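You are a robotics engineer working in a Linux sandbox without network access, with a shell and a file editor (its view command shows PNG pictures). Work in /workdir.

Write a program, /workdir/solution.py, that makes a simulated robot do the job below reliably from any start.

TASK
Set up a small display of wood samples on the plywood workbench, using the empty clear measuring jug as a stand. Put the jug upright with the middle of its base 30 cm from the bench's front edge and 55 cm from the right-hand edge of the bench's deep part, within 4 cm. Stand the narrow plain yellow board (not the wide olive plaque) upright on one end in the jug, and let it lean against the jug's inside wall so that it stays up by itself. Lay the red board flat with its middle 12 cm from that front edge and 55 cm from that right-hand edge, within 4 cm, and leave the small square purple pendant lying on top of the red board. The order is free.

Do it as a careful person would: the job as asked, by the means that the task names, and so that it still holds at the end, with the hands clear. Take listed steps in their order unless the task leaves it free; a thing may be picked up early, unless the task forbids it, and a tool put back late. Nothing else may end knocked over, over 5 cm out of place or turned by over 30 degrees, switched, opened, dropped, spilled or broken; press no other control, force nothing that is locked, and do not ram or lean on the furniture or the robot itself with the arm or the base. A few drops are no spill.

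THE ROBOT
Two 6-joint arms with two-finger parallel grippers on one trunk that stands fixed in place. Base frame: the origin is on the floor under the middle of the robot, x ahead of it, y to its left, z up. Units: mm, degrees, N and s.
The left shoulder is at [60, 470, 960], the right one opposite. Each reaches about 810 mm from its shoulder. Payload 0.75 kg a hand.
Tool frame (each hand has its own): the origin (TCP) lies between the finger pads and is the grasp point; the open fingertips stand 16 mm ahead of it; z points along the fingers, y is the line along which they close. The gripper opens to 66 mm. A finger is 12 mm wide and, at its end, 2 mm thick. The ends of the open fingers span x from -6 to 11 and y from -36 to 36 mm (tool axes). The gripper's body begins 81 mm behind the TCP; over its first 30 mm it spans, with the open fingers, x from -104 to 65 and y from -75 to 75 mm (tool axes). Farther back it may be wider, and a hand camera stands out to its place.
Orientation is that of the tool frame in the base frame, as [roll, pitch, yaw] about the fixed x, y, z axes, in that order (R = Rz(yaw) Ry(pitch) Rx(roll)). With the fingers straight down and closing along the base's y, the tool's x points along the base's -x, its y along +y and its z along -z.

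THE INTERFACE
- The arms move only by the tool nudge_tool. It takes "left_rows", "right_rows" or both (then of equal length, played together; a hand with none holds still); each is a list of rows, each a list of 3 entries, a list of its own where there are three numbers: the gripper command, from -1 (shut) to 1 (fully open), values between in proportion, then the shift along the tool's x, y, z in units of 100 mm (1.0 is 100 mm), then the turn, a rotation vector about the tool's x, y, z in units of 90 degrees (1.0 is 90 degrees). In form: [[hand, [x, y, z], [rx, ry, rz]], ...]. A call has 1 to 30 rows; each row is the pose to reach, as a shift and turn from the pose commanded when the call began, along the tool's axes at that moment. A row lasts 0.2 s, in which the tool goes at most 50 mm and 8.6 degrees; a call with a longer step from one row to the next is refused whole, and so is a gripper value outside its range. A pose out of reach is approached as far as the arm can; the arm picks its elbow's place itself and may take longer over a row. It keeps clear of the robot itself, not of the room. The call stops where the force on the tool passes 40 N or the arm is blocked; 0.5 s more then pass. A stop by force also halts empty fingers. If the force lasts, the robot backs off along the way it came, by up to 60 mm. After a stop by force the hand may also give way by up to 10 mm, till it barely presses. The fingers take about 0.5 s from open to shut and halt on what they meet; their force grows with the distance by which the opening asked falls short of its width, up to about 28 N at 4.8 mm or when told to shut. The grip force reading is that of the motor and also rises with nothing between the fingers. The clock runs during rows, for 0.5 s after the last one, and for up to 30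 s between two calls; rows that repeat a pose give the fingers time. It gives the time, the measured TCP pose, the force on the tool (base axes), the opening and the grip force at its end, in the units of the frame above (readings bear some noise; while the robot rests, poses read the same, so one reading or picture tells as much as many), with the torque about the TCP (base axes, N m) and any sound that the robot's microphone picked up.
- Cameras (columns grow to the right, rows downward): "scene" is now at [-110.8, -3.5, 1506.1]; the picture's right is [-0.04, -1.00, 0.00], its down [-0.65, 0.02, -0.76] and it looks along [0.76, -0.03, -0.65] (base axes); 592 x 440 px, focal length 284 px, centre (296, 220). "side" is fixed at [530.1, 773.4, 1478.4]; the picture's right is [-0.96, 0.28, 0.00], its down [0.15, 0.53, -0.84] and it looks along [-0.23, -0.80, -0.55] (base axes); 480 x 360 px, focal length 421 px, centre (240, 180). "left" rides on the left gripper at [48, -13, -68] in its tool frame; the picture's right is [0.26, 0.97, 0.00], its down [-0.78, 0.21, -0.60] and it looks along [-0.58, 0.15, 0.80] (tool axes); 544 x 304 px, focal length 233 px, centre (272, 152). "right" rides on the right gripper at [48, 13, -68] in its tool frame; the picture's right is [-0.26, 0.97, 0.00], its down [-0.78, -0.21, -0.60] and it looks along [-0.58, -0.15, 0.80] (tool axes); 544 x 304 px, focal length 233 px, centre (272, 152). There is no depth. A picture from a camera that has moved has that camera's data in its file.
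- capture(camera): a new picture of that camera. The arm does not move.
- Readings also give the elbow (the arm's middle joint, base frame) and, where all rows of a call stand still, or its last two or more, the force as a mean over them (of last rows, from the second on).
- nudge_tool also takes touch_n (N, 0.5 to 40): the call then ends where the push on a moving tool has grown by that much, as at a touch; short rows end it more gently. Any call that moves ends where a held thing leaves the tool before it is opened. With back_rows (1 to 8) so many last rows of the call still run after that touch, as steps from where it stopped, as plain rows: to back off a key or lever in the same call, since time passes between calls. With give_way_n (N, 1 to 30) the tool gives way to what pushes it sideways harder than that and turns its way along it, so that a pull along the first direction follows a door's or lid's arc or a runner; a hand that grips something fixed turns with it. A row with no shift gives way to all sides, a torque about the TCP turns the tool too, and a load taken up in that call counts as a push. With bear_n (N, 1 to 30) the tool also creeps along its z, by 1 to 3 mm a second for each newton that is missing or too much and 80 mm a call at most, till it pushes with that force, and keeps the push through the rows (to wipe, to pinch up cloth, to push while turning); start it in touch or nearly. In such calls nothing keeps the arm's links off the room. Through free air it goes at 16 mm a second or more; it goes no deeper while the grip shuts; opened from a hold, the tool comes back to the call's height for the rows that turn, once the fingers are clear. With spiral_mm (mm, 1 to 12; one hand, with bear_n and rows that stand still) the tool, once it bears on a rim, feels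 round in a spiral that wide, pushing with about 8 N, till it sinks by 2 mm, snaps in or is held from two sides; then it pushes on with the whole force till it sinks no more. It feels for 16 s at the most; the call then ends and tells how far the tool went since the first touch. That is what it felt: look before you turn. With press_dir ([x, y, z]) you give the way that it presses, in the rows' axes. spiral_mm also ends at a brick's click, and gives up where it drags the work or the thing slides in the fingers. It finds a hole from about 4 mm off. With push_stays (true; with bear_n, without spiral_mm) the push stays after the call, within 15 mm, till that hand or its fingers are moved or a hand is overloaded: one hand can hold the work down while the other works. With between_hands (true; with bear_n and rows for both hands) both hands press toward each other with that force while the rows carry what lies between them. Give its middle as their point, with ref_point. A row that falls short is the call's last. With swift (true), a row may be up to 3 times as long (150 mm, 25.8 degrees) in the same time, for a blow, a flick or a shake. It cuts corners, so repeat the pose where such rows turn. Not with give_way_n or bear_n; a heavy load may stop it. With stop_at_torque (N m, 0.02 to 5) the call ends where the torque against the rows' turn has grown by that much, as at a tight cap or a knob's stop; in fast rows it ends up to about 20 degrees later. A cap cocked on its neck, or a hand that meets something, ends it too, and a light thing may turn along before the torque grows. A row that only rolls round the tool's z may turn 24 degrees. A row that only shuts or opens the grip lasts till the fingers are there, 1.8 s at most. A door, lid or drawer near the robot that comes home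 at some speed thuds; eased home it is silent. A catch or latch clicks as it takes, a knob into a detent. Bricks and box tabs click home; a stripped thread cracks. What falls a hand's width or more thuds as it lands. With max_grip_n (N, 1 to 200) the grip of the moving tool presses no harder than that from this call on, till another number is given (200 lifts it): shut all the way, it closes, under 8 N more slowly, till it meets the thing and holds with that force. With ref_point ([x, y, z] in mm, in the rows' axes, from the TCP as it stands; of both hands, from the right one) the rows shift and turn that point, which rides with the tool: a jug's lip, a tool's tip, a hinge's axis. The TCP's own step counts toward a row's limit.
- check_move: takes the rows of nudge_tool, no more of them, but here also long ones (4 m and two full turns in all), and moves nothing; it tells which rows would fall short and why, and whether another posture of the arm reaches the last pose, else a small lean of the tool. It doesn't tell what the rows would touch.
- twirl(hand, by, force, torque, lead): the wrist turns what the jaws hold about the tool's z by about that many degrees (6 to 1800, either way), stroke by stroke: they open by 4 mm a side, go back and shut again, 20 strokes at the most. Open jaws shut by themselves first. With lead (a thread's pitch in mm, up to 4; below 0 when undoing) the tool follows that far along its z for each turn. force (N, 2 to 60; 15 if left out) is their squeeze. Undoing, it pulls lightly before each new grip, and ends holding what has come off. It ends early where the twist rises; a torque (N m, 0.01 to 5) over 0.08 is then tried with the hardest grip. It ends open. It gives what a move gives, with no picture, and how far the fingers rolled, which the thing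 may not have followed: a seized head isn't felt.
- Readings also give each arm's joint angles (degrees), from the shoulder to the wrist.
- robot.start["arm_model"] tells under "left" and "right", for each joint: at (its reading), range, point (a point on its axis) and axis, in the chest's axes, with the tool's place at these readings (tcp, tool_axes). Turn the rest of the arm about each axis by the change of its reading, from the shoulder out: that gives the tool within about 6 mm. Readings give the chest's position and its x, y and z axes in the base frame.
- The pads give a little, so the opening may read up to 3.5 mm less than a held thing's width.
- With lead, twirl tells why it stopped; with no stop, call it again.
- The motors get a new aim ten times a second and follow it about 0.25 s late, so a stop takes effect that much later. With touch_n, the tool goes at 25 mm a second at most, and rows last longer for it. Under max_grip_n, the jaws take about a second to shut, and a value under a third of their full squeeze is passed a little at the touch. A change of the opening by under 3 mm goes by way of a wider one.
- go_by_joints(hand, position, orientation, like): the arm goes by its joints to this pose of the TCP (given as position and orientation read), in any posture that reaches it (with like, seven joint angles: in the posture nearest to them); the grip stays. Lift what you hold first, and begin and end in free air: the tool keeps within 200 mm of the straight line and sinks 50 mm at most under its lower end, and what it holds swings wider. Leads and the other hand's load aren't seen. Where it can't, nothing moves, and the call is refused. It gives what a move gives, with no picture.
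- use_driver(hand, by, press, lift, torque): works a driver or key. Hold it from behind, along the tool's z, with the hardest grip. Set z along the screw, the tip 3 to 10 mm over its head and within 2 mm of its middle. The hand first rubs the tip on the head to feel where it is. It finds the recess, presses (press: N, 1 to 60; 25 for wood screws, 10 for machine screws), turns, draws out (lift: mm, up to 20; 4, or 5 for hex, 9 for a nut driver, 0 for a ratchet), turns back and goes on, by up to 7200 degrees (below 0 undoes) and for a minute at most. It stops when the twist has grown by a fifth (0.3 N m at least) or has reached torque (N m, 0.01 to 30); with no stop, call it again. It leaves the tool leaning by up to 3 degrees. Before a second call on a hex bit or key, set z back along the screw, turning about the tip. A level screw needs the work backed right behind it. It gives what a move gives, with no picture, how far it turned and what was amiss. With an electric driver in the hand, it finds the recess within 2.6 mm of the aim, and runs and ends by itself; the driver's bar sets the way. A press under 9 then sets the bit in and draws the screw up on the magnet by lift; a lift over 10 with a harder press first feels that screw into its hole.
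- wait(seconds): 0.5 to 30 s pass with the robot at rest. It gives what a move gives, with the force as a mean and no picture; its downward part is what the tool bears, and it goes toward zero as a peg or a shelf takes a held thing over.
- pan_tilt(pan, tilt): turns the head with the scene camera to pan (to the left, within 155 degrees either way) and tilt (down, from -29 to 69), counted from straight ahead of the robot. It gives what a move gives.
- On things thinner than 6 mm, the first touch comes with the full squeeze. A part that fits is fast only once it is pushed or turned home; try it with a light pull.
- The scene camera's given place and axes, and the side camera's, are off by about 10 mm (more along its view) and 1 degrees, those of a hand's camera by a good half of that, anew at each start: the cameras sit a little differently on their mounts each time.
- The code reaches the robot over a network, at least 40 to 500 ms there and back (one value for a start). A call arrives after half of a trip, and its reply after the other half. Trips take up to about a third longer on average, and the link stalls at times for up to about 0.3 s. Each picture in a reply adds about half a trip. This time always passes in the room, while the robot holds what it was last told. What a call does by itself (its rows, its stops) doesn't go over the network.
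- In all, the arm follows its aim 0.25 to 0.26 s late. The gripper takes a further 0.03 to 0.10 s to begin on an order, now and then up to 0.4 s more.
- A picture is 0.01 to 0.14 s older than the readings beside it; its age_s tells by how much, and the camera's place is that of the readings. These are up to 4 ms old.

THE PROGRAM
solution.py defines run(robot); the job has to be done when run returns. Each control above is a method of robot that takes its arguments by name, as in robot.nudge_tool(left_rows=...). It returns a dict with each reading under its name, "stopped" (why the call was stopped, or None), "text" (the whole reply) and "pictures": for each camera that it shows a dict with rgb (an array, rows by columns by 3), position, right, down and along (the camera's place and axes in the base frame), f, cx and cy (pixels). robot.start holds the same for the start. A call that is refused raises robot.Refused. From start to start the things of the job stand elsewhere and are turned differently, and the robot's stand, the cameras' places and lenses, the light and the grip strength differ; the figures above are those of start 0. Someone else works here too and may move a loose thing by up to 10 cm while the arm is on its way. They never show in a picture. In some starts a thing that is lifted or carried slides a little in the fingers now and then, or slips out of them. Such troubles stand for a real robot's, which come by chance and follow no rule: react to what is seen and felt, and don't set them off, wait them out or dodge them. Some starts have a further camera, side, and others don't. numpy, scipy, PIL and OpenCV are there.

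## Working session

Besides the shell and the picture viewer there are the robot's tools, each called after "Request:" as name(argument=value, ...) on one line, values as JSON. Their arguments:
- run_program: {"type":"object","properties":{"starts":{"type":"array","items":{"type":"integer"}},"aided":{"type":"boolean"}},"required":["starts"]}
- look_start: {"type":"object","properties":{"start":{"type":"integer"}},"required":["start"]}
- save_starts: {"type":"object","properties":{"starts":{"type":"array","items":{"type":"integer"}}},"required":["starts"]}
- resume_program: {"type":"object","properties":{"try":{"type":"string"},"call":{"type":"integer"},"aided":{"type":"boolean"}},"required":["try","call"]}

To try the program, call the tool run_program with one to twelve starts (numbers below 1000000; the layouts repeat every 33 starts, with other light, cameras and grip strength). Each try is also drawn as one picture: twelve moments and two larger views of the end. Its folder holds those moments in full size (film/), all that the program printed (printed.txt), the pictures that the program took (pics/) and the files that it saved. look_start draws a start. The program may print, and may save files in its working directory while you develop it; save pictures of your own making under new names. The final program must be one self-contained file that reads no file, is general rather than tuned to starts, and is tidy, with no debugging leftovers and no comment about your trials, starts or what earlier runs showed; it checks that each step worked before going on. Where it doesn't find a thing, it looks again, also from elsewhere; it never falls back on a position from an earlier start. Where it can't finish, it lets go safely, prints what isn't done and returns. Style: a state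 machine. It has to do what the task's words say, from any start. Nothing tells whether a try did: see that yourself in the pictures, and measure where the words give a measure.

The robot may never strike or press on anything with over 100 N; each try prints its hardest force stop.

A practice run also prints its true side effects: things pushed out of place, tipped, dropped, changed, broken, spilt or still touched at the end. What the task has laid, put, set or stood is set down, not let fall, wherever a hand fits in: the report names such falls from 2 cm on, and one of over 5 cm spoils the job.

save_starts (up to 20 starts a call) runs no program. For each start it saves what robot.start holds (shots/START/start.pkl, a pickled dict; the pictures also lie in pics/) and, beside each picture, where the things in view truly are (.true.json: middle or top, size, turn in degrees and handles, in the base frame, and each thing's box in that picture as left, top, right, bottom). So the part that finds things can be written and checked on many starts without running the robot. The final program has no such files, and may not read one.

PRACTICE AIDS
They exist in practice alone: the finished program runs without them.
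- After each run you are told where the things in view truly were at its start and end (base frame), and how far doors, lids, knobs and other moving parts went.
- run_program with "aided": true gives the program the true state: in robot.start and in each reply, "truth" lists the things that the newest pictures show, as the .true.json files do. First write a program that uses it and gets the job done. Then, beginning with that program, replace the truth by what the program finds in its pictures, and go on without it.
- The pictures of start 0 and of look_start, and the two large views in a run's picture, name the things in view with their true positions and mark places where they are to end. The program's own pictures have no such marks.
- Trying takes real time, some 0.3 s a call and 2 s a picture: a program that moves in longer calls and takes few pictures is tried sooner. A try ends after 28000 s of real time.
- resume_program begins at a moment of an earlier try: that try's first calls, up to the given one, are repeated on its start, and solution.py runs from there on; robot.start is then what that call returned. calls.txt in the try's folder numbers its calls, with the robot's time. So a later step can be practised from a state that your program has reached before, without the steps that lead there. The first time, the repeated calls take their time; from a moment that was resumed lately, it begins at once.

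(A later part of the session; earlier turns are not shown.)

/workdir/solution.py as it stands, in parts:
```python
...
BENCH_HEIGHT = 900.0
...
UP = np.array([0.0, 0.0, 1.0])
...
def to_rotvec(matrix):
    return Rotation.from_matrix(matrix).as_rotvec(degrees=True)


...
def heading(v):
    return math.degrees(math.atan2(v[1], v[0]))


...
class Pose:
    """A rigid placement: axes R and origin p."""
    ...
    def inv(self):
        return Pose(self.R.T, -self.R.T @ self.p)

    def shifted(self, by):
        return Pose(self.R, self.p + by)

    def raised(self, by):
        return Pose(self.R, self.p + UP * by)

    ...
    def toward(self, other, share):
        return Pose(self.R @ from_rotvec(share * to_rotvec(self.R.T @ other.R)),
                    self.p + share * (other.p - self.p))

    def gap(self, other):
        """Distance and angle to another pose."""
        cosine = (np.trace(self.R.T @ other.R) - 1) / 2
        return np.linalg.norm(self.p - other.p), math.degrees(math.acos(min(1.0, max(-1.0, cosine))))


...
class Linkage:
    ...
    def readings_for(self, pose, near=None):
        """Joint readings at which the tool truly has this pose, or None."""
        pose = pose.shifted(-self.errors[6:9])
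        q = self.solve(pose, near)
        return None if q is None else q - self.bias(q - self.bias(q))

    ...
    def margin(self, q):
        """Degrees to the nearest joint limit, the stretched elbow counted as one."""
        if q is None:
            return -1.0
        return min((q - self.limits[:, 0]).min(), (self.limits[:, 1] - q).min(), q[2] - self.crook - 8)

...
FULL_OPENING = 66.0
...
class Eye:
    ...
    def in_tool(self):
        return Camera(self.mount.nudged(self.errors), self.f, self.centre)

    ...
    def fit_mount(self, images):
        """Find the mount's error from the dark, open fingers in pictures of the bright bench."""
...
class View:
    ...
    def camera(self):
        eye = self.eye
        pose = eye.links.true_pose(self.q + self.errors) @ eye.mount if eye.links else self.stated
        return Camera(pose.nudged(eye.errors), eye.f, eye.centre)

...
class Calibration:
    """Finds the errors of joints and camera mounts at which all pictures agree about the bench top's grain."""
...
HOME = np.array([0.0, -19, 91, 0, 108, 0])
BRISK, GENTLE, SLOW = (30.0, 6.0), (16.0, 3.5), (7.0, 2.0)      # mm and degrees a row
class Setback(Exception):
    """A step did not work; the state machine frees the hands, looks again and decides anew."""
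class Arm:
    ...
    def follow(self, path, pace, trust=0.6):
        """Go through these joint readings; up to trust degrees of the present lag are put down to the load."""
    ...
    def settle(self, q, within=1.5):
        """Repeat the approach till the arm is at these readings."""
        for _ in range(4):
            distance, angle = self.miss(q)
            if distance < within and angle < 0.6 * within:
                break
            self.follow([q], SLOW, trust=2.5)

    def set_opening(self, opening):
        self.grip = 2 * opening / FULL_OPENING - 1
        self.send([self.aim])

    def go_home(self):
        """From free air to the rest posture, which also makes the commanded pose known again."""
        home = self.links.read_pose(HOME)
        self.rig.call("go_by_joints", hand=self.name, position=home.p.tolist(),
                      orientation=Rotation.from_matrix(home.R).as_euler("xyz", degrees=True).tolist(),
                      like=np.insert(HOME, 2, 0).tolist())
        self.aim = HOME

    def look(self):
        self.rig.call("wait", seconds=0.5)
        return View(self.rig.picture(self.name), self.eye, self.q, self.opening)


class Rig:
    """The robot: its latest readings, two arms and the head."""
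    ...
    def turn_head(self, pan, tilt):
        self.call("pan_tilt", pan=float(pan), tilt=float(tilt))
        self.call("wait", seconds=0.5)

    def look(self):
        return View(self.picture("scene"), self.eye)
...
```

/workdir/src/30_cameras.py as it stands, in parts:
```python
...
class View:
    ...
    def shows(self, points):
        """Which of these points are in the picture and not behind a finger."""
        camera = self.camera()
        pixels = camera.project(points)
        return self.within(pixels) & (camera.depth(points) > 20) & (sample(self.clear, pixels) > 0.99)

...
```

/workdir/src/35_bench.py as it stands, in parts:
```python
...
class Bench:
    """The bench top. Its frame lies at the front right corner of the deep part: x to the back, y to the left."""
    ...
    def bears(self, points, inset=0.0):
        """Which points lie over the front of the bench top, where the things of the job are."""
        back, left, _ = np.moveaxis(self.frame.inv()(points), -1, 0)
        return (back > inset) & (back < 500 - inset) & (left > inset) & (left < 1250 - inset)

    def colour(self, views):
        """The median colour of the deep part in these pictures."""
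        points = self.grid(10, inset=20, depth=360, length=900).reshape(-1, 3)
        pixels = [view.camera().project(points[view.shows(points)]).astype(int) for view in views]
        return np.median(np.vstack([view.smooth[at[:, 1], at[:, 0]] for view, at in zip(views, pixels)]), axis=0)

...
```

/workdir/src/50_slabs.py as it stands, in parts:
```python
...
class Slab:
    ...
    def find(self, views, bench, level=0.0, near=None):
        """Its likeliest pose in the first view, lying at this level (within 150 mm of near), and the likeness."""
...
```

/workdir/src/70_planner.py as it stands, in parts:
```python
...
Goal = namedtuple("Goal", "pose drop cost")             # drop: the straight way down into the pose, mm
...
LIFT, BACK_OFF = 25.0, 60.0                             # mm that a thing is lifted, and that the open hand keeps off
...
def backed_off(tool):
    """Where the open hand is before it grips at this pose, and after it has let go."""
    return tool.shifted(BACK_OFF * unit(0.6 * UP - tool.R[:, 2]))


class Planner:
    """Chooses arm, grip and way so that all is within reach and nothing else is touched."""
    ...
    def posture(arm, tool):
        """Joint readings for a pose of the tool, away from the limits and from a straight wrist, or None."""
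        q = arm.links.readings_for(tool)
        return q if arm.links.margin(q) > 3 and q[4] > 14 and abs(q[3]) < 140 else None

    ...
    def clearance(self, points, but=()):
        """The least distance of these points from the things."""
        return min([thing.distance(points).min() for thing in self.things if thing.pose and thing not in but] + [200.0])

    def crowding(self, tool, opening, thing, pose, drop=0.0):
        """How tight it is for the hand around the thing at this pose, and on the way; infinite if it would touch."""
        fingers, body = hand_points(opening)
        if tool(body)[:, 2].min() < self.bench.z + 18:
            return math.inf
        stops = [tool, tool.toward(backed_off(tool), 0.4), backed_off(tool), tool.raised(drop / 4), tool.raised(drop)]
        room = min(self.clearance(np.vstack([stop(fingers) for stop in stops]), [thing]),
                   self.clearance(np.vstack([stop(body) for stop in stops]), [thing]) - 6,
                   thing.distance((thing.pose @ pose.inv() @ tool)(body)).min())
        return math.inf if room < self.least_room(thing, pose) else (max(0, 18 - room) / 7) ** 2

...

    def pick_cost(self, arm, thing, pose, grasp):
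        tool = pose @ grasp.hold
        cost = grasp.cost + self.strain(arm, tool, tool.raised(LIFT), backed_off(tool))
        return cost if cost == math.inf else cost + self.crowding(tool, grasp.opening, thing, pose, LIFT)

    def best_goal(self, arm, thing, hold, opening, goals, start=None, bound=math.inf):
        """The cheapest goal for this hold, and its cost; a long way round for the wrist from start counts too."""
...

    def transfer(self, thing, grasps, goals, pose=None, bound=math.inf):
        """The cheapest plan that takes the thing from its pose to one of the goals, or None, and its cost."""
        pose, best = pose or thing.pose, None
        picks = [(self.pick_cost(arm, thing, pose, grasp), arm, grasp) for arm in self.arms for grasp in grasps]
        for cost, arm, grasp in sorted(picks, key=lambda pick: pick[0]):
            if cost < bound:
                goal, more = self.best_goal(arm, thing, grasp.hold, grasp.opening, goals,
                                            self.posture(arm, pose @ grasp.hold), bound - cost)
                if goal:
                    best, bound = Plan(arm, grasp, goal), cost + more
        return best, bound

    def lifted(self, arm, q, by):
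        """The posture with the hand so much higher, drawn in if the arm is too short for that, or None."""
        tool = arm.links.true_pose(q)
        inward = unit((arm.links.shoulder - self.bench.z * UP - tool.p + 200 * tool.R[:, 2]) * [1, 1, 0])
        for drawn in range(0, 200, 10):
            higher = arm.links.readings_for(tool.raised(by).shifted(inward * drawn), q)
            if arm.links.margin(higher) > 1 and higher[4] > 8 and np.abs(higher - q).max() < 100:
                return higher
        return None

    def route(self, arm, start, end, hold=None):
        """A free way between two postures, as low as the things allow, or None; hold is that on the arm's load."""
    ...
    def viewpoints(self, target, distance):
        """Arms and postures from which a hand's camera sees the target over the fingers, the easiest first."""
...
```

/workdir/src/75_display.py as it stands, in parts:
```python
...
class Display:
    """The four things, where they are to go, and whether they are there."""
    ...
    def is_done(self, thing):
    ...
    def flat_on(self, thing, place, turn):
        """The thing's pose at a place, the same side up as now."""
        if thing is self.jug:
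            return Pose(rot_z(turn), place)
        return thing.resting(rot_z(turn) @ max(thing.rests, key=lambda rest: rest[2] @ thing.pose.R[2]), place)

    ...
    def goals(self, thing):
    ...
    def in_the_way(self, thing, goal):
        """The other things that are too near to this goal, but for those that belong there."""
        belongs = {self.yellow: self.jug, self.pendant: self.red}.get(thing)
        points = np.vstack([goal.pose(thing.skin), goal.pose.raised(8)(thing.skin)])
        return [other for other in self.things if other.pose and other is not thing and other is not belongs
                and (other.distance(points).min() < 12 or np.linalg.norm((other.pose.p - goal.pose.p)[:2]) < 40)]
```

```bash
cd /workdir; python - <<'EOF'
s=open('src/70_planner.py').read()
a=s.index('        room = min(self.clearance(np.vstack'); b=s.index('    def pick_cost')
s=s[:a]+'''        base = pose(thing.skin)[:, 2].min()
        beneath = [other for other in self.things if other.pose and other.pose(other.skin)[:, 2].max() < base + 3]
        room = min(self.clearance(np.vstack([stop(fingers) for stop in stops]), [thing] + beneath),
                   self.clearance(np.vstack([stop(body) for stop in stops]), [thing]) - 6,
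                   thing.distance((thing.pose @ pose.inv() @ tool)(body)).min())
        return math.inf if room < 3.5 else (max(0, 18 - room) / 7) ** 2

'''+s[b:]
s=s.replace('''    def transfer(self, thing, grasps, goals, pose=None, bound=math.inf):
        """The cheapest plan that takes the thing from its pose to one of the goals, or None, and its cost."""
        pose, best = pose or thing.pose, None
''','''    def transfer(self, thing, grasps, goals):
        """The cheapest plan that takes the thing to one of the goals, or None, and its cost."""
        pose, best, bound = thing.pose, None, math.inf
''')
s=s.replace('''    def lifted(''','''    def relay(self, thing, grasps, goals, spots):
        """A plan that takes the thing to one of the spots from which it can reach a goal, and the cost of both legs."""
        onward = [(self.best_goal(arm, thing, grasp.hold, grasp.opening, goals)[1] + grasp.cost, arm, grasp)
                  for arm in self.arms for grasp in grasps]
        onward = sorted((leg for leg in onward if leg[0] < math.inf), key=lambda leg: leg[0])[:5]
        halts = [spot._replace(cost=spot.cost + cost + self.pick_cost(arm, thing, spot.pose, grasp._replace(cost=0)))
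                 for spot in spots for cost, arm, grasp in onward]
        return self.transfer(thing, thing.grasps(), sorted(halts, key=lambda halt: halt.cost)[:250])

    def lifted(''')
s=s.replace("arm.links.shoulder - self.bench.z * UP - tool.p","arm.links.shoulder - tool.p")
open('src/70_planner.py','w').write(s)
s=open('src/75_display.py').read()
s+='''
    def spots(self, thing):
        """Free places on the bench for a thing meanwhile, clear of the display's own places; the nearer the better."""
        found, kept = [], [self.bench.spot(*self.JUG_SPOT), self.bench.spot(*self.RED_SPOT)]
        others = [other for other in self.things if other.pose and other is not thing]
        for back, left, turn in product(range(70, 321, 60), range(100, 901, 70), range(0, 360, 30)):
            pose = self.flat_on(thing, self.bench.spot(back, left), turn)
            points = pose(thing.skin)
            if (self.bench.bears(points, 25).all() and all(other.distance(points).min() > 45 for other in others)
                    and all(np.linalg.norm((points - place)[:, :2], axis=1).min() > 70 for place in kept)):
                found.append(Goal(pose, LIFT, (np.linalg.norm((pose.p - thing.pose.p)[:2]) / 300) ** 2))
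        return found
'''
open('src/75_display.py','w').write(s)
EOF
cat > src/80_job.py <<'EOF'

# ---------------------------------------------------------------- the state machine

# Postures from which a hand's camera sees the middle of the bench; between them they turn every joint.
SURVEY = np.array([[20, -7, 100, 55, 65, 20], [20, 28, 50, 50, 95, 120], [55, 38, 30, -15, 60, 150],
                   [55, 32, 35, -30, 90, 100], [45, 2, 80, 0, 85, 0], [60, 37, 35, -55, 95, -95],
                   [35, -22, 115, -20, 35, -100], [30, 31, 35, 30, 90, -140]], float)
HEAD_AIMS = ((-3, 50), (-20, 54), (14, 44))
SEEN = 0.6                              # the likeness from which a thing counts as seen
MOST_SETBACKS, MOST_ROUNDS = 16, 30


class Job:
    """Each state is a method that does one step, checks it, and returns the next state."""

    def __init__(self, robot):
        self.rig = Rig(robot)
        self.bench = self.display = self.planner = None
        self.thing = self.arm = self.grasp = self.goal = self.goals = self.hold = None
        self.setbacks = self.rounds = 0

    def run(self):
        state = self.get_ready
        while state:
            try:
                state = state()
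            except Setback as setback:
                print(f"{state.__name__}: {setback}")
                self.setbacks += 1
                state = self.recover if self.setbacks <= MOST_SETBACKS + 3 else None
        self.report()

    def report(self):
        if self.display is None:
            print("Not done: nothing was moved, as the bench could not be measured.")
            return
        left = [thing.name for thing in self.display.things if not self.display.is_done(thing)]
        print("Not done: " + ", ".join(left) if left else "The display is set up.")

    # ------------------------------------------------------------ states: getting to know the place

    def get_ready(self):
        for arm in self.rig.arms:
            arm.go_home()
        for aim in HEAD_AIMS:
            self.rig.turn_head(*aim)
            self.bench = Bench.find(self.rig.look(), BENCH_HEIGHT)
            if self.bench:
                return self.calibrate
        return None

    def calibrate(self):
        views = []
        for shift in ([0, 0, 0, 0, 0, 0], [-6, -2, 0, 8, 5, 10]):
            for arm in self.rig.arms:
                for q in SURVEY + shift:
                    arm.follow([q], BRISK)
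                    views.append(arm.look())
                arm.follow([HOME], BRISK)
            views.append(self.rig.look())
            mounted = [arm.eye.fit_mount([view.rgb for view in views if view.eye is arm.eye]) for arm in self.rig.arms]
            if all(mounted) and Calibration(views, self.bench).run():
                break
        else:
            return None
        self.bench = Bench.find(views[-1], self.bench.z)
        if self.bench is None:
            raise Setback("the bench's edges are not clear")
        for eye in {view.eye for view in views}:
            eye.wood = self.bench.colour([view for view in views if view.eye is eye])
        self.display = Display(self.bench)
        self.planner = Planner(self.rig.arms, self.bench, self.display.things)
        return self.take_stock

    def take_stock(self):
        """With both arms at rest, see where everything is and take up the first thing that is not in its place."""
        view = self.rig.look()
        for thing in self.display.things:
            if not self.spot(thing, [view]):
                self.search(thing)
        self.rounds += 1
        to_do = [thing for thing in self.display.things if not self.display.is_done(thing)]
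        if not to_do or self.rounds > MOST_ROUNDS or self.setbacks > MOST_SETBACKS:
            return None
        self.thing = to_do[0]
        if self.thing.pose is None:
            raise Setback(f"the {self.thing.name} is nowhere to be seen")
        return self.choose

    # ------------------------------------------------------------ states: moving one thing

    def choose(self):
        """Look at the thing from near by, and plan its move, or that of what is in its way."""
        display, planner, thing = self.display, self.planner, self.thing
        self.examine(thing)
        if display.is_done(thing):
            return self.withdraw
        blocked = [(display.in_the_way(thing, goal), goal) for goal in display.goals(thing)]
        self.goals = [goal for others, goal in blocked if not others]
        if self.goals:
            grasps = display.grasps(thing)
            plan, cost = planner.transfer(thing, grasps, self.goals)
            if cost > 8:
                spots = display.spots(thing)
                relay, relay_cost = planner.relay(thing, grasps, self.goals, spots)
                if relay_cost + 3 < cost:
                    plan, self.goals = relay, [relay.goal] + [spot._replace(cost=spot.cost + 50) for spot in spots]
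        else:
            thing = self.thing = min((others for others, _ in blocked), key=len)[0]
            self.examine(thing)
            self.goals = display.spots(thing)
            plan, _ = planner.transfer(thing, thing.grasps(), self.goals)
        if plan is None:
            raise Setback(f"there is no way to move the {thing.name}")
        self.use(plan.arm)
        self.grasp, self.goal = plan.grasp, plan.goal
        return self.approach

    def approach(self):
        arm, thing = self.arm, self.thing
        self.travel(backed_off(thing.pose @ self.grasp.hold))
        self.confirm(thing, 15)
        arm.set_opening(self.grasp.opening)
        return self.grip

    def grip(self):
        arm, thing = self.arm, self.thing
        tool = thing.pose @ self.grasp.hold
        self.go_straight(tool.toward(backed_off(tool), 0.5), SLOW, within=1.2)
        self.confirm(thing, 6)
        tool = thing.pose @ self.grasp.hold
        self.go_straight(tool, SLOW, within=1.5)
        if arm.pose.gap(tool)[0] > 5:
            raise Setback(f"the fingers did not get around the {thing.name}")
        arm.set_opening(0.0)
        arm.load, self.hold = thing, thing.pose.inv() @ arm.pose
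        self.check_grip()
        return self.lift

    def lift(self):
        self.go_straight(self.arm.pose.raised(LIFT), SLOW)
        self.see_hold()
        return self.carry

    def carry(self):
        arm, thing = self.arm, self.thing
        self.goal, _ = self.planner.best_goal(arm, thing, self.hold, self.grasp.opening, self.goals, arm.q)
        if self.goal is None:
            raise Setback(f"the {thing.name} cannot be set down as it is held")
        self.travel((self.goal.pose @ self.hold).raised(self.goal.drop))
        before = self.hold
        self.see_hold()
        distance, angle = self.hold.gap(before)
        return self.carry if distance > 4 or angle > 4 else self.lower

    def lower(self):
        tool = self.goal.pose @ self.hold
        self.go_straight(tool.raised(self.goal.drop), SLOW, within=2)
        self.go_straight(tool.raised(8), SLOW, within=1.2)
        self.check_grip()
        self.go_straight(tool.raised(-1.5), SLOW)
        if self.arm.pose.p[2] > tool.p[2] + 7:
            raise Setback(f"the {self.thing.name} does not go down all the way")
        return self.release

    def release(self):
        arm, thing = self.arm, self.thing
        thing.pose = self.goal.pose.shifted((arm.pose @ self.hold.inv()).p - self.goal.pose.p) 
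        thing.pose.p[2] = self.goal.pose.p[2]
        arm.load = None
        arm.set_opening(self.grasp.opening)
        self.go_straight(backed_off(arm.pose), SLOW)
        arm.set_opening(FULL_OPENING)
        self.spot(thing, [arm.look()])
        return self.withdraw

    def withdraw(self):
        self.use(None)
        return self.take_stock

    def recover(self):
        """Free the hand: a thing that it still holds is set down on a free spot."""
        arm = self.arm
        if self.planner is None:
            return self.get_ready
        if arm and arm.load and arm.opening >= self.grasp.widths[0]:
            self.goals = self.display.spots(arm.load)
            return self.carry
        if arm:
            arm.load = None
            arm.set_opening(max(self.grasp.opening if self.grasp else 0, arm.opening))
            higher = self.planner.lifted(arm, arm.q, 50)
            if higher is not None:
                arm.follow([higher], SLOW)
            arm.set_opening(FULL_OPENING)
        return self.withdraw

    # ------------------------------------------------------------ moving

    def use(self, arm):
        """Work with this arm from now on; the other one goes to rest."""
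        if self.arm and self.arm is not arm:
            self.go_to(HOME)
            self.arm.go_home()
        self.arm = arm

    def go_to(self, q):
        arm = self.arm
        path = self.planner.route(arm, arm.q, q, self.hold)
        if path is None:
            raise Setback("there is no free way for the hand")
        arm.follow(path, GENTLE if arm.load else BRISK)

    def travel(self, tool):
        q = self.planner.posture(self.arm, tool)
        if q is None:
            raise Setback("the place is out of reach")
        self.go_to(q)

    def go_straight(self, tool, pace, within=None):
        arm = self.arm
        start = arm.pose
        count = 1 + int(start.gap(tool)[0] / 10)
        path = [arm.links.readings_for(start.toward(tool, (k + 1) / count), arm.q) for k in range(count)]
        if any(arm.links.margin(q) < -5 or q is None for q in path):
            raise Setback("the straight way is out of reach")
        arm.follow(path, pace)
        if within:
            arm.settle(path[-1], within)

    # ------------------------------------------------------------ looking

    def spot(self, thing, views):
        """Find a thing in these views, first where it was last; tell whether it was seen."""
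        display, bench = self.display, self.bench
        if thing.pose:
            standing = thing is display.yellow and display.is_done(thing)
            pose = thing.fit(views, thing.pose, LOOSE if standing else LYING)
            if thing.likeness(views[:1], pose) > (0.45 if standing else 0.72):
                if views[0].eye.links or pose.gap(thing.pose)[0] > 7:
                    thing.pose = pose
                return True
        tries = [thing.find(views, bench, near=thing.pose.p)] if thing.pose else []
        if thing is display.pendant and display.red.pose:
            pose, likeness = thing.find(views, bench, display.red.thickness, display.red.pose.p)
            tries += [(pose, likeness + 0.1)] if display.red.distance(pose.raised(-8).p) < 0 else []
        if not any(likeness > SEEN for _, likeness in tries) and not (views[0].eye.links and thing.pose):
            tries.append(thing.find(views, bench))
        pose, likeness = max(tries, key=lambda entry: entry[1])
        if likeness > SEEN:
            thing.pose = pose
        return likeness > SEEN

    def search(self, thing):
        """Look for a thing that the head does not see with the hands' cameras, along the bench."""
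        places = [thing.pose.p] if thing.pose else []
        for place in places + [self.bench.spot(back, left) for left, back in product((600, 850, 350, 130), (130, 330))]:
            if self.look_from_near(place, 330):
                if self.spot(thing, [self.arm.look()]):
                    break
                thing.pose = None
        self.use(None)

    def look_from_near(self, place, distance, choice=0):
        options = self.planner.viewpoints(place, distance)
        if options:
            arm, q = options[choice % len(options)]
            self.use(arm)
            self.go_to(q)
        return bool(options)

    def examine(self, thing):
        """Measure a thing with a hand's camera: which way round and which side up it lies."""
        display = self.display
        for choice in (0, 3, 6):
            if self.look_from_near(thing.pose.p, 300 if thing is display.jug else 250, choice + self.setbacks % 3):
                views = [self.arm.look(), self.rig.look()]
                level = display.red.thickness if thing is display.pendant and display.is_done(thing) else 0.0
                pose, likeness = thing.find(views, self.bench, level, thing.pose.p)
                if likeness > SEEN:
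                    thing.pose = pose
                    if views[0].shows(pose(thing.skin)).mean() > 0.55:
                        return
        thing.pose = None
        raise Setback(f"the {thing.name} is not where the head saw it")

    def confirm(self, thing, tolerance):
        """Measure the thing from where the hand is; it has to be where it was."""
        views = [self.arm.look()]
        pose = thing.fit(views, thing.pose, LYING)
        if thing.likeness(views, pose) < SEEN or pose.gap(thing.pose)[0] > tolerance:
            raise Setback(f"the {thing.name} is no longer where it was")
        thing.pose = pose

    def check_grip(self):
        low, high = self.grasp.widths
        if not low <= self.arm.opening <= high:
            raise Setback(f"the {self.thing.name} is not in the fingers (they are {self.arm.opening:.0f} mm apart)")

    def see_hold(self):
        """Measure how the thing sits in the hand."""
        arm, thing = self.arm, self.thing
        views = [arm.look()]
        self.check_grip()
        pose = thing.fit(views, arm.pose @ self.hold.inv(), GRIPPED, pivot=arm.pose @ Pose(p=PAD))
        if thing.likeness(views, pose) > 0.5:
            self.hold = pose.inv() @ arm.pose


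def run(robot):
    Job(robot).run()
EOF
cat > dev/rec.py <<'EOF'

# ======== development recorder
import pickle as _pk, time as _tm, traceback as _tb
np.set_printoptions(precision=1,suppress=True,linewidth=220)
_LOG=[]; _ST={'job':None,'truth':{},'n':0}
def _ps(p):
    if p is None: return 'None'
    return f'{p.p} yaw {heading(p.R[:,0]):.0f} up {np.round(p.R[2],2).tolist()}'
def _wrap(cls,name,after=None,before=None):
    f=getattr(cls,name)
    def g(self,*a,**k):
        if before: before(self,*a,**k)
        r=f(self,*a,**k)
        if after: after(r,self,*a,**k)
        return r
    g.__name__=name; setattr(cls,name,g)
class _Rob:
    def __init__(s,r): s._r=r; s.start=r.start; s.Refused=r.Refused
    def __getattr__(s,n):
        f=getattr(s._r,n)
        def g(**k):
            r=f(**k); _ST['n']+=1
            if r.get('truth'): _ST['truth']={t['name'].split()[0]:t for t in r['truth']}
            if r.get('stopped'): print('   STOP',_ST['n'],r['stopped'])
            return r
        return g
def _state(name):
    def b(j): print(f'[{_ST["n"]} t{j.rig.readings["time"]:.0f}] {name}',j.thing.name if j.thing and name in('choose','recover') else '')
    return b
for _n in ('choose','grip','carry','lower','release','recover','take_stock'): _wrap(Job,_n,before=_state(_n))
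def _view(v,self,*a):
    j=_ST['job']; v.n=_ST['n']
    if j.display: _LOG.append(dict(n=v.n,view=v,truth=dict(_ST['truth']),poses={t.name:t.pose for t in j.display.things},hold=j.hold,load=j.arm and j.arm.load and j.arm.load.name,bench=j.bench))
_wrap(Arm,'look',after=_view); _wrap(Rig,'look',after=_view)
_K={'jug':'measuring','yellow board':'yellow','red board':'red','pendant':'purple'}
def _tr(th):
    t=_ST['truth'].get(_K[th.name])
    if not t: return ''
    return f'TRUE {t["centre"]} yaw {t["yaw"]} tilt {t["tilt"]}'
def _lk(r,th,views,pose): _ST['lk']=r; _LOG.append(dict(fit=th.name,n=getattr(views[0],'n',0),pose=pose,lk=r))
_wrap(Slab,'likeness',after=_lk); _wrap(Jug,'likeness',after=_lk)
def _sp(r,j,th,views):
    if VERB or not r or _ST['lk']<.75: print('   spot',th.name,views[0].n,r,f'{_ST["lk"]:.2f}',_ps(th.pose),_tr(th))
_wrap(Job,'spot',after=_sp)
_wrap(Job,'examine',after=lambda r,j,th:print('   examine',j.arm.name,f'{_ST["lk"]:.2f}',_ps(th.pose),_tr(th)))
_wrap(Job,'confirm',after=lambda r,j,th,tol:VERB and print('   confirm',f'{_ST["lk"]:.2f}',_ps(th.pose),_tr(th)))
_wrap(Job,'choose',after=lambda r,j:r.__name__=='approach' and print('   plan',j.thing.name,j.arm.name,'hold',j.grasp.hold.p,j.grasp.hold.R[:,2].round(2).tolist(),'goal',_ps(j.goal.pose)))
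def _sh(r,j):
    d=j.grasp.hold.inv()@j.hold
    print('   hold',f'{_ST["lk"]:.2f} w {j.arm.opening}',d.p,to_rotvec(d.R),'est',_ps(j.arm.pose@j.hold.inv()),_tr(j.thing))
_wrap(Job,'see_hold',after=_sh)
def _gs(r,j,tool,*a,**k):
    if VERB>1: print('   straight',j.arm.pose.p-tool.p,to_rotvec(j.arm.pose.R@tool.R.T),j.rig.readings[j.arm.name+'_force'])
_wrap(Job,'go_straight',after=_gs)
def run(robot):
    j=_ST['job']=Job(_Rob(robot))
    try: j.run()
    except Exception: print(_tb.format_exc())
    finally:
        P=lambda p:None if p is None else (p.R,p.p)
        out=[]
        for e in _LOG:
            if 'view' in e:
                v=e['view']; E=v.eye; c=v.camera()
                out.append(dict(n=e['n'],rgb=v.rgb,cam=P(c.pose),f=c.f,centre=c.centre,hand=E.links is not None,in_tool=P(E.in_tool().pose) if E.links else None,opening=v.opening,wood=E.wood,truth=e['truth'],poses={k:P(p) for k,p in e['poses'].items()},hold=P(e['hold']),load=e['load'],bench=(e['bench'].corner,e['bench'].turn,e['bench'].z)))
            else: out.append(dict(e,pose=P(e['pose'])))
        _pk.dump(out,open('log.pkl','wb'))
EOF
cat > dev/build.sh <<'EOF'
cd /workdir
if [ "$1" = final ]; then cat src/[0-9]*.py > solution.py; else (cat src/[0-9]*.py; echo "VERB=${1:-0}"; cat dev/rec.py; [ -n "$2" ] && cat $2) > solution.py; fi
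python -m py_compile solution.py && wc -l solution.py
EOF
bash dev/build.sh 2
```

```text
1613 solution.py
```

Request:
run_program(starts=[0], aided=true)

```text
start 0: the program ran to its end; ended at 882 s after 498 calls; force stops 7, the hardest at 40 N; side effects: none; picture: runs/006_start0/film.png
truly, at the start (base frame, mm): measuring jug middle [480.0, 256.0, 962.0], turned -90.0 degrees; workbench top [590.0, 263.0, 900.0], turned -90.0 degrees; yellow hardwood offcut middle [343.0, 71.0, 909.0], turned 56.0 degrees; red hardwood offcut middle [350.0, -268.0, 908.0], turned -154.0 degrees; purple pendant blank middle [349.0, 345.0, 904.0], turned -126.0 degrees
truly, at the end (base frame, mm): measuring jug middle [531.0, 148.0, 962.0], turned -78.0 degrees; workbench top [590.0, 263.0, 900.0], turned -90.0 degrees; yellow hardwood offcut middle [518.0, 157.0, 979.0], turned 9.0 degrees; red hardwood offcut middle [363.0, 158.0, 908.0], turned 51.0 degrees; purple pendant blank middle [358.0, 163.0, 920.0], turned -149.0 degrees; blue six-sided coaster middle [565.0, 630.0, 905.0], turned -75.0 degrees
truly, parts that move: blue scale tare button slides from 0 (shut) to 2 (open) mm: -0 at the start, -0 to -0 on the way, -0 at the end; pink scale power button slides from 0 (shut) to 2 (open) mm: -0 at the start, -0 to -0 on the way, -0 at the end
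[349.0, 162.0, 908.0] yaw 52.0 tilt 0
[460 t826] take_stock 
   spot jug 461 True 1.15 [528.6 163.2 899.6] yaw -72 up [-0.0, -0.0, 1.0] TRUE [531.0, 148.0, 962.0] yaw -78.0 tilt 0
   spot yellow board 461 True 0.57 [519.4 159.1 981.4] yaw 12 up [-0.96, -0.29, 0.0] TRUE [518.0, 157.0, 979.0] yaw 9.0 tilt 90
   spot red board 461 True 0.94 [346.4 165.  907.6] yaw 50 up [-0.0, 0.0, 1.0] TRUE [349.0, 162.0, 908.0] yaw 52.0 tilt 0
   spot pendant 461 True 0.89 [347.7 345.9 903.6] yaw 9 up [-0.0, 0.0, 1.0] TRUE [349.0, 345.0, 904.0] yaw -126.0 tilt 0
[461 t826] choose pendant
   examine left 0.91 [346.9 346.1 903.6] yaw 9 up [-0.0, 0.0, 1.0] TRUE [349.0, 345.0, 904.0] yaw -126.0 tilt 0
   plan pendant left hold [-0.   3.  13.6] [0.0, -0.0, -1.0] goal [346.4 165.  919.6] yaw -15 up [0.0, 0.0, 1.0]
   confirm 0.91 [347.9 345.1 903.6] yaw 9 up [-0.0, 0.0, 1.0] TRUE [349.0, 345.0, 904.0] yaw -126.0 tilt 0
[470 t843] grip 
   straight [ 0.   0.1 -0.2] [0.1 0.1 0.3] [-3.1, 1.2, -7.0]
   confirm 0.91 [347.5 345.  903.6] yaw 9 up [-0.0, -0.0, 1.0] TRUE [349.0, 345.0, 904.0] yaw -126.0 tilt 0
   straight [ 0.8 -0.2 -1. ] [-0.1  0.2  0.3] [-12.6, 6.6, -1.8]
   straight [-1.7  0.6 -0.6] [-0.1  0.2 -0. ] [-0.6, -0.5, -10.0]
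   hold 0.86 w 35.6 [ 0.8 -0.5  0.2] [-0.7  0.9 -0.4] est [347.1 345.5 928. ] yaw 9 up [0.01, 0.02, 1.0] TRUE [349.0, 345.0, 929.0] yaw -126.0 tilt 0
[482 t856] carry 
   hold 0.92 w 35.6 [ 0.9 -0.2  0.7] [-1.2  0.2 -0.8] est [343.4 163.2 947.1] yaw -16 up [0.01, -0.02, 1.0] TRUE [344.0, 163.0, 948.0] yaw -151.0 tilt 1
[485 t862] lower 
   straight [ 0.6  0.1 -1.3] [ 0.3 -0.1  0.2] [-10.1, 11.0, -3.0]
   straight [-0.4  0.3 -1. ] [-0.1  0.1 -0.2] [1.8, -3.3, 6.6]
   straight [-1.2  1.2  1.6] [-0.1  0.   0.1] [4.3, -4.5, 14.4]
[489 t866] release 
   straight [-1.6  1.4 -2. ] [0.4 0.2 0.2] [-0.9, 1.1, -8.7]
   spot pendant 494 True 0.92 [356.7 162.7 919.6] yaw -13 up [0.0, 0.0, 1.0] TRUE [358.0, 163.0, 920.0] yaw -149.0 tilt 0
[497 t882] take_stock 
   spot jug 498 True 1.21 [528.6 163.2 899.6] yaw -72 up [-0.0, -0.0, 1.0] TRUE [531.0, 148.0, 962.0] yaw -78.0 tilt 0
   spot yellow board 498 True 0.57 [519.4 159.1 981.4] yaw 12 up [-0.96, -0.29, 0.0] TRUE [518.0, 157.0, 979.0] yaw 9.0 tilt 90
   spot red board 498 True 0.84 [361.3 161.4 907.6] yaw 50 up [-0.0, 0.0, 1.0] TRUE [363.0, 158.0, 908.0] yaw 51.0 tilt 0
   spot pendant 498 True 0.70 [357.8 164.1 919.6] yaw -11 up [-0.0, -0.0, 1.0] TRUE [358.0, 163.0, 920.0] yaw -149.0 tilt 0
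The display is set up.
```

```bash
cd /workdir; wc -l src/*; grep -v "spot " runs/006_start0/printed.txt | cut -c1-210 | head -120
```

```text
   14 src/00_head.py
  115 src/10_geometry.py
   83 src/20_kinematics.py
  138 src/30_cameras.py
   61 src/35_bench.py
  156 src/40_calibration.py
  159 src/50_slabs.py
  120 src/55_jug.py
  132 src/60_arm.py
  164 src/70_planner.py
   92 src/75_display.py
  311 src/80_job.py
 1545 total
[58 t94] take_stock 
[59 t94] choose jug
   examine left 1.96 [478.7 271.6 899.6] yaw -90 up [-0.0, -0.0, 1.0] TRUE [480.0, 256.0, 962.0] yaw -90.0 tilt 0
   plan jug left hold [-19.5 -44.7 117. ] [0.03, 0.09, -1.0] goal [526.1 166.1 899.6] yaw -70 up [0.0, 0.0, 1.0]
   confirm 1.08 [479.  271.4 899.6] yaw -90 up [-0.0, -0.0, 1.0] TRUE [480.0, 256.0, 962.0] yaw -90.0 tilt 0
[67 t138] grip 
   straight [0.1 0.6 0.8] [ 0.1  0.  -0.1] [-11.1, 6.0, -9.0]
   confirm 1.04 [478.5 270.5 899.6] yaw -89 up [-0.0, -0.0, 1.0] TRUE [480.0, 256.0, 962.0] yaw -90.0 tilt 0
   straight [-0.5  1.1  0.5] [0.2 0.1 0. ] [3.6, -0.5, 7.2]
   straight [-1.5 -0.8 -0.9] [-0.1  0.3 -0.1] [-1.3, 0.5, -10.7]
   hold 0.22 w 3.1 [-0.4  0.2 -0.6] [ 0.  -0.2 -0.1] est [476.4 269.5 924.9] yaw -89 up [0.0, -0.0, 1.0] TRUE [477.0, 253.0, 988.0] yaw -95.0 tilt 2
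[77 t149] carry 
   hold 0.29 w 3.1 [-0.4  0.2 -0.6] [ 0.  -0.2 -0.1] est [525.  167.5 923.6] yaw -70 up [-0.0, -0.0, 1.0] TRUE [529.0, 150.0, 988.0] yaw -75.0 tilt 2
[80 t154] lower 
   straight [-0.8 -1.2 -1.2] [ 0.1  0.3 -0.2] [-13.8, 10.8, -9.1]
   straight [-0.3  0.  -0.9] [-0.  -0.   0.1] [23.8, -18.5, 7.0]
   straight [-0.1  0.6  2.2] [-0.2 -0.1  0.1] [23.1, -17.9, 7.9]
[84 t158] release 
   straight [-0.2  0.9  0.9] [-0.  -0.2 -0.2] [-22.4, 17.7, -14.9]
[92 t175] take_stock 
[93 t175] choose yellow board
   examine left 0.68 [342.6  71.4 909.1] yaw 56 up [0.0, 0.0, 1.0] TRUE [343.0, 71.0, 909.0] yaw 56.0 tilt 0
   plan yellow board left hold [-57.9  -2.2  10.5] [0.17, 0.0, -0.98] goal [528.8 145.  984.1] yaw 77 up [-0.97, -0.05, 0.22]
   confirm 0.95 [343.   71.6 909.1] yaw 56 up [-0.0, 0.0, 1.0] TRUE [343.0, 71.0, 909.0] yaw 56.0 tilt 0
[102 t194] grip 
   straight [ 0.6 -0.2  0.4] [-0.2 -0.2 -0.1] [-5.6, 9.6, -1.3]
   confirm 0.94 [342.7  71.9 909.1] yaw 56 up [-0.0, -0.0, 1.0] TRUE [343.0, 71.0, 909.0] yaw 56.0 tilt 0
   straight [-0.4  0.3  1.1] [-0.3  0.2  0.1] [1.8, -5.7, 5.4]
   straight [-0.3  0.4 -1.7] [ 0.1  0.4 -0.1] [-0.4, 2.3, -10.5]
   hold 0.92 w 50.0 [ -0.7   0.1 -14.1] [ 0.3  0.3 -0.1] est [342.7  74.  920.2] yaw 56 up [-0.0, 0.01, 1.0] TRUE [342.0, 72.0, 922.0] yaw 56.0 tilt 1
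[114 t207] carry 
   STOP 115 stopped in row 9 (left hand): the held thing left the tool; the commanded pose is now the measured one
carry: the left arm was stopped: stopped in row 9 (left hand): the held thing left the tool; the commanded pose is now the measured one
[115 t210] recover yellow board
[121 t223] take_stock 
[122 t223] choose yellow board
   examine left 0.64 [337.5  67.1 909.1] yaw 56 up [-0.0, 0.0, 1.0] TRUE [338.0, 67.0, 909.0] yaw 56.0 tilt 0
   plan yellow board left hold [-57.9  -2.2  10.5] [0.17, 0.0, -0.98] goal [528.8 145.  984.1] yaw 77 up [-0.97, -0.05, 0.22]
   confirm 0.95 [337.6  67.  909.1] yaw 55 up [-0.0, -0.0, 1.0] TRUE [338.0, 67.0, 909.0] yaw 56.0 tilt 0
[130 t239] grip 
   straight [-0.4  0.  -0.4] [-0.   0.3  0.2] [-3.0, 4.2, 2.0]
   confirm 0.94 [337.4  67.2 909.1] yaw 56 up [-0.0, -0.0, 1.0] TRUE [338.0, 67.0, 909.0] yaw 56.0 tilt 0
   straight [1.4 0.5 0.3] [0.1 0.  0.2] [2.2, -6.4, 6.6]
   straight [ 0.7  0.1 -1.9] [ 0.3 -0.1 -0.4] [-1.0, 3.0, -10.8]
   hold 0.93 w 50.1 [ 0.2 -0.1 -1.6] [0.4 0.4 0.1] est [340.5  68.1 932.3] yaw 56 up [0.01, 0.0, 1.0] TRUE [340.0, 66.0, 935.0] yaw 56.0 tilt 0
[140 t250] carry 
   hold 0.99 w 50.1 [-0.  -0.2 -2.5] [0.1 0.4 0.4] est [ 530.   145.6 1120.2] yaw 79 up [-0.97, -0.04, 0.23] TRUE [531.0, 147.0, 1122.0] yaw 79.0 tilt 77
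[144 t263] lower 
   straight [-0.2 -0.2 -0.6] [-0.1  0.  -0.1] [3.5, -1.3, 5.6]
   straight [0.2 0.1 0.8] [ 0.2 -0.3 -0.2] [-10.9, 5.1, -6.1]
   straight [-0.3 -0.7 -1.4] [-0.  -0.3  0. ] [0.2, -0.3, 3.8]
[150 t274] release 
   straight [ 0.5  1.4 -0.1] [-0.  -0.  -0.2] [-1.6, -0.9, -8.8]
[157 t287] take_stock 
[158 t287] choose red board
   examine right 0.57 [ 351.3 -271.1  907.6] yaw -155 up [0.0, 0.0, 1.0] TRUE [350.0, -268.0, 908.0] yaw -154.0 tilt 0
   plan red board right hold [-23.1  -3.6   9.4] [0.5, 0.03, -0.87] goal [346.1 164.5 907.6] yaw 50 up [0.0, 0.0, 1.0]
   confirm 0.97 [ 349.9 -270.8  907.6] yaw -156 up [0.0, 0.0, 1.0] TRUE [350.0, -268.0, 908.0] yaw -154.0 tilt 0
[166 t300] grip 
   straight [ 0.1  0.5 -0.5] [0.3 0.  0.2] [-8.3, -5.0, 1.6]
   confirm 0.96 [ 350.  -270.8  907.6] yaw -156 up [0.0, -0.0, 1.0] TRUE [350.0, -268.0, 908.0] yaw -154.0 tilt 0
   straight [1.  0.3 0.8] [ 0.3 -0.4  0.2] [1.8, 1.6, 5.0]
   straight [1.6 0.5 0.2] [ 0.   0.  -0.2] [-3.0, -0.8, -10.0]
   hold 0.99 w 53.3 [ 0.7  0.3 -0.3] [ 0.8 -0.8  0.4] est [ 353.1 -270.   933. ] yaw -156 up [0.01, -0.02, 1.0] TRUE [352.0, -268.0, 934.0] yaw -155.0 tilt 0
[179 t314] carry 
   hold 0.99 w 53.3 [ 1.1  0.3 -0.4] [ 0.9 -1.   0.4] est [343.9 165.5 930.4] yaw 51 up [-0.0, -0.01, 1.0] TRUE [348.0, 162.0, 930.0] yaw 52.0 tilt 1
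[185 t336] lower 
   straight [ 0.  -0.4 -0.6] [-0.1  0.  -0.2] [9.2, 23.1, 0.3]
   STOP 191 stopped in row 4 (right hand): the force on the tool passed its limit at 40 N (the readings are from after the stop); the commanded pose is now the measured one
lower: the right arm was stopped: stopped in row 4 (right hand): the force on the tool passed its limit at 40 N (the readings are from after the stop); the commanded pose is now the measured one
[191 t342] recover red board
[191 t342] carry 
   STOP 192 stopped in row 5 (right hand): the force on the tool passed its limit at 40 N (the readings are from after the stop); the commanded pose is now the measured one
carry: the right arm was stopped: stopped in row 5 (right hand): the force on the tool passed its limit at 40 N (the readings are from after the stop); the commanded pose is now the measured one
[192 t344] recover red board
[192 t344] carry 
   hold 0.99 w 52.9 [-2.6  0.3 -2.6] [ 0.3  1.1 -0. ] est [ 365.9 -284.4  924.3] yaw -0 up [-0.04, 0.0, 1.0] TRUE [364.0, -288.0, 925.0] yaw 1.0 tilt 3
[196 t356] carry 
   hold 0.99 w 52.9 [-2.7  0.2 -2.7] [ 0.2  1.2 -0.1] est [ 360.2 -284.8  927.8] yaw 0 up [-0.0, -0.0, 1.0] TRUE [358.0, -288.0, 928.0] yaw 1.0 tilt 0
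[199 t359] lower 
   straight [-0.2  0.7 -0.3] [ 0.1 -0.1 -0. ] [1.1, 0.0, -12.1]
   straight [0.8 1.9 0.8] [ 0.5 -0.1  0.2] [-1.3, 0.8, -9.6]
   straight [2.5 2.2 1.1] [ 0.6 -0.9 -0. ] [-2.2, -0.4, 14.3]
[207 t367] release 
   straight [-0.8  1.8 -7.4] [-0.7  0.8  0.2] [1.3, -1.0, -11.2]
[215 t386] take_stock 
[216 t386] choose red board
   examine right 0.50 [ 360.5 -284.7  907.6] yaw 0 up [-0.0, -0.0, 1.0] TRUE [361.0, -287.0, 908.0] yaw 1.0 tilt 0
   plan red board right hold [-23.1  -3.6   9.4] [0.5, 0.03, -0.87] goal [346.1 164.5 907.6] yaw 50 up [0.0, 0.0, 1.0]
   confirm 0.99 [ 362.9 -282.9  907.6] yaw -0 up [-0.0, 0.0, 1.0] TRUE [361.0, -287.0, 908.0] yaw 1.0 tilt 0
[225 t404] grip 
   straight [0.5 0.4 0.7] [ 0.1 -0.1 -0.2] [1.4, -0.3, -9.9]
   confirm 0.99 [ 362.6 -282.6  907.6] yaw 0 up [-0.0, 0.0, 1.0] TRUE [361.0, -287.0, 908.0] yaw 1.0 tilt 0
   straight [-0.6  0.7  1.1] [ 0.3 -0.1  0.1] [0.5, 1.6, 7.7]
   straight [ 0.1 -1.8 -2.4] [-0.4  0.4 -0.6] [1.3, -0.7, -12.5]
   hold 0.99 w 53.4 [ 0.1  0.2 -1.2] [ 0.2 -0.1 -0.2] est [ 363.5 -283.3  931. ] yaw -1 up [-0.0, -0.0, 1.0] TRUE [361.0, -287.0, 932.0] yaw 0.0 tilt 0
[235 t416] carry 
   hold 0.99 w 53.0 [ 1.   0.3 -1.3] [ 0.8 -0.7  0.1] est [343.1 164.6 931.9] yaw 51 up [0.01, -0.01, 1.0] TRUE [346.0, 162.0, 932.0] yaw 52.0 tilt 1
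[239 t428] lower 
   straight [-0.2  0.9 -1.3] [-0.4  0.3 -0.3] [-13.6, -31.4, -6.3]
   STOP 242 stopped in row 3 (right hand): the force on the tool passed its limit at 40 N (the readings are from after the stop); the commanded pose is now the measured one
lower: the right arm was stopped: stopped in row 3 (right hand): the force on the tool passed its limit at 40 N (the readings are from after the stop); the commanded pose is now the measured one
[242 t431] recover red board
[242 t431] carry 
   hold 0.98 w 53.3 [ 0.4  0.3 -1.3] [ 0.3 -1.  -0.1] est [ 361.  -286.3  925.4] yaw 0 up [-0.0, 0.0, 1.0] TRUE [359.0, -290.0, 926.0] yaw 1.0 tilt 0
[246 t444] lower 
   straight [-0.3  0.2 -0.1] [-0.1 -0.1  0.1] [1.1, -1.9, -13.0]
   straight [-0.3  0.5 -0.1] [ 0.4  0.  -0.2] [1.8, -0.2, -11.6]
   straight [1.7 0.5 1.2] [ 0.5 -0.8 -0.5] [0.2, 3.9, 15.7]
[254 t452] release 
   straight [-0.9  1.6 -7.2] [-0.6  0.8  0.4] [1.1, -0.8, -11.2]
[262 t470] take_stock 
[263 t470] choose red board
   examine right 0.55 [ 361.1 -287.   907.6] yaw -0 up [-0.0, 0.0, 1.0] TRUE [360.0, -288.0, 908.0] yaw 1.0 tilt 0
   plan red board right hold [-23.1  -3.6   9.4] [0.5, 0.03, -0.87] goal [346.1 164.5 907.6] yaw 50 up [0.0, 0.0, 1.0]
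   confirm 0.99 [ 362.2 -284.7  907.6] yaw -0 up [-0.0, 0.0, 1.0] TRUE [360.0, -288.0, 908.0] yaw 1.0 tilt 0
[271 t486] grip 
   straight [ 0.2 -0.2  1. ] [-0.  -0.3 -0.2] [-0.6, 1.7, 7.8]
   confirm 0.99 [ 362.  -284.8  907.6] yaw -0 up [-0.0, 0.0, 1.0] TRUE [360.0, -288.0, 908.0] yaw 1.0 tilt 0
   straight [-1.  -0.3 -0. ] [-0.1 -0.2 -0.2] [0.2, 2.5, 7.6]
```

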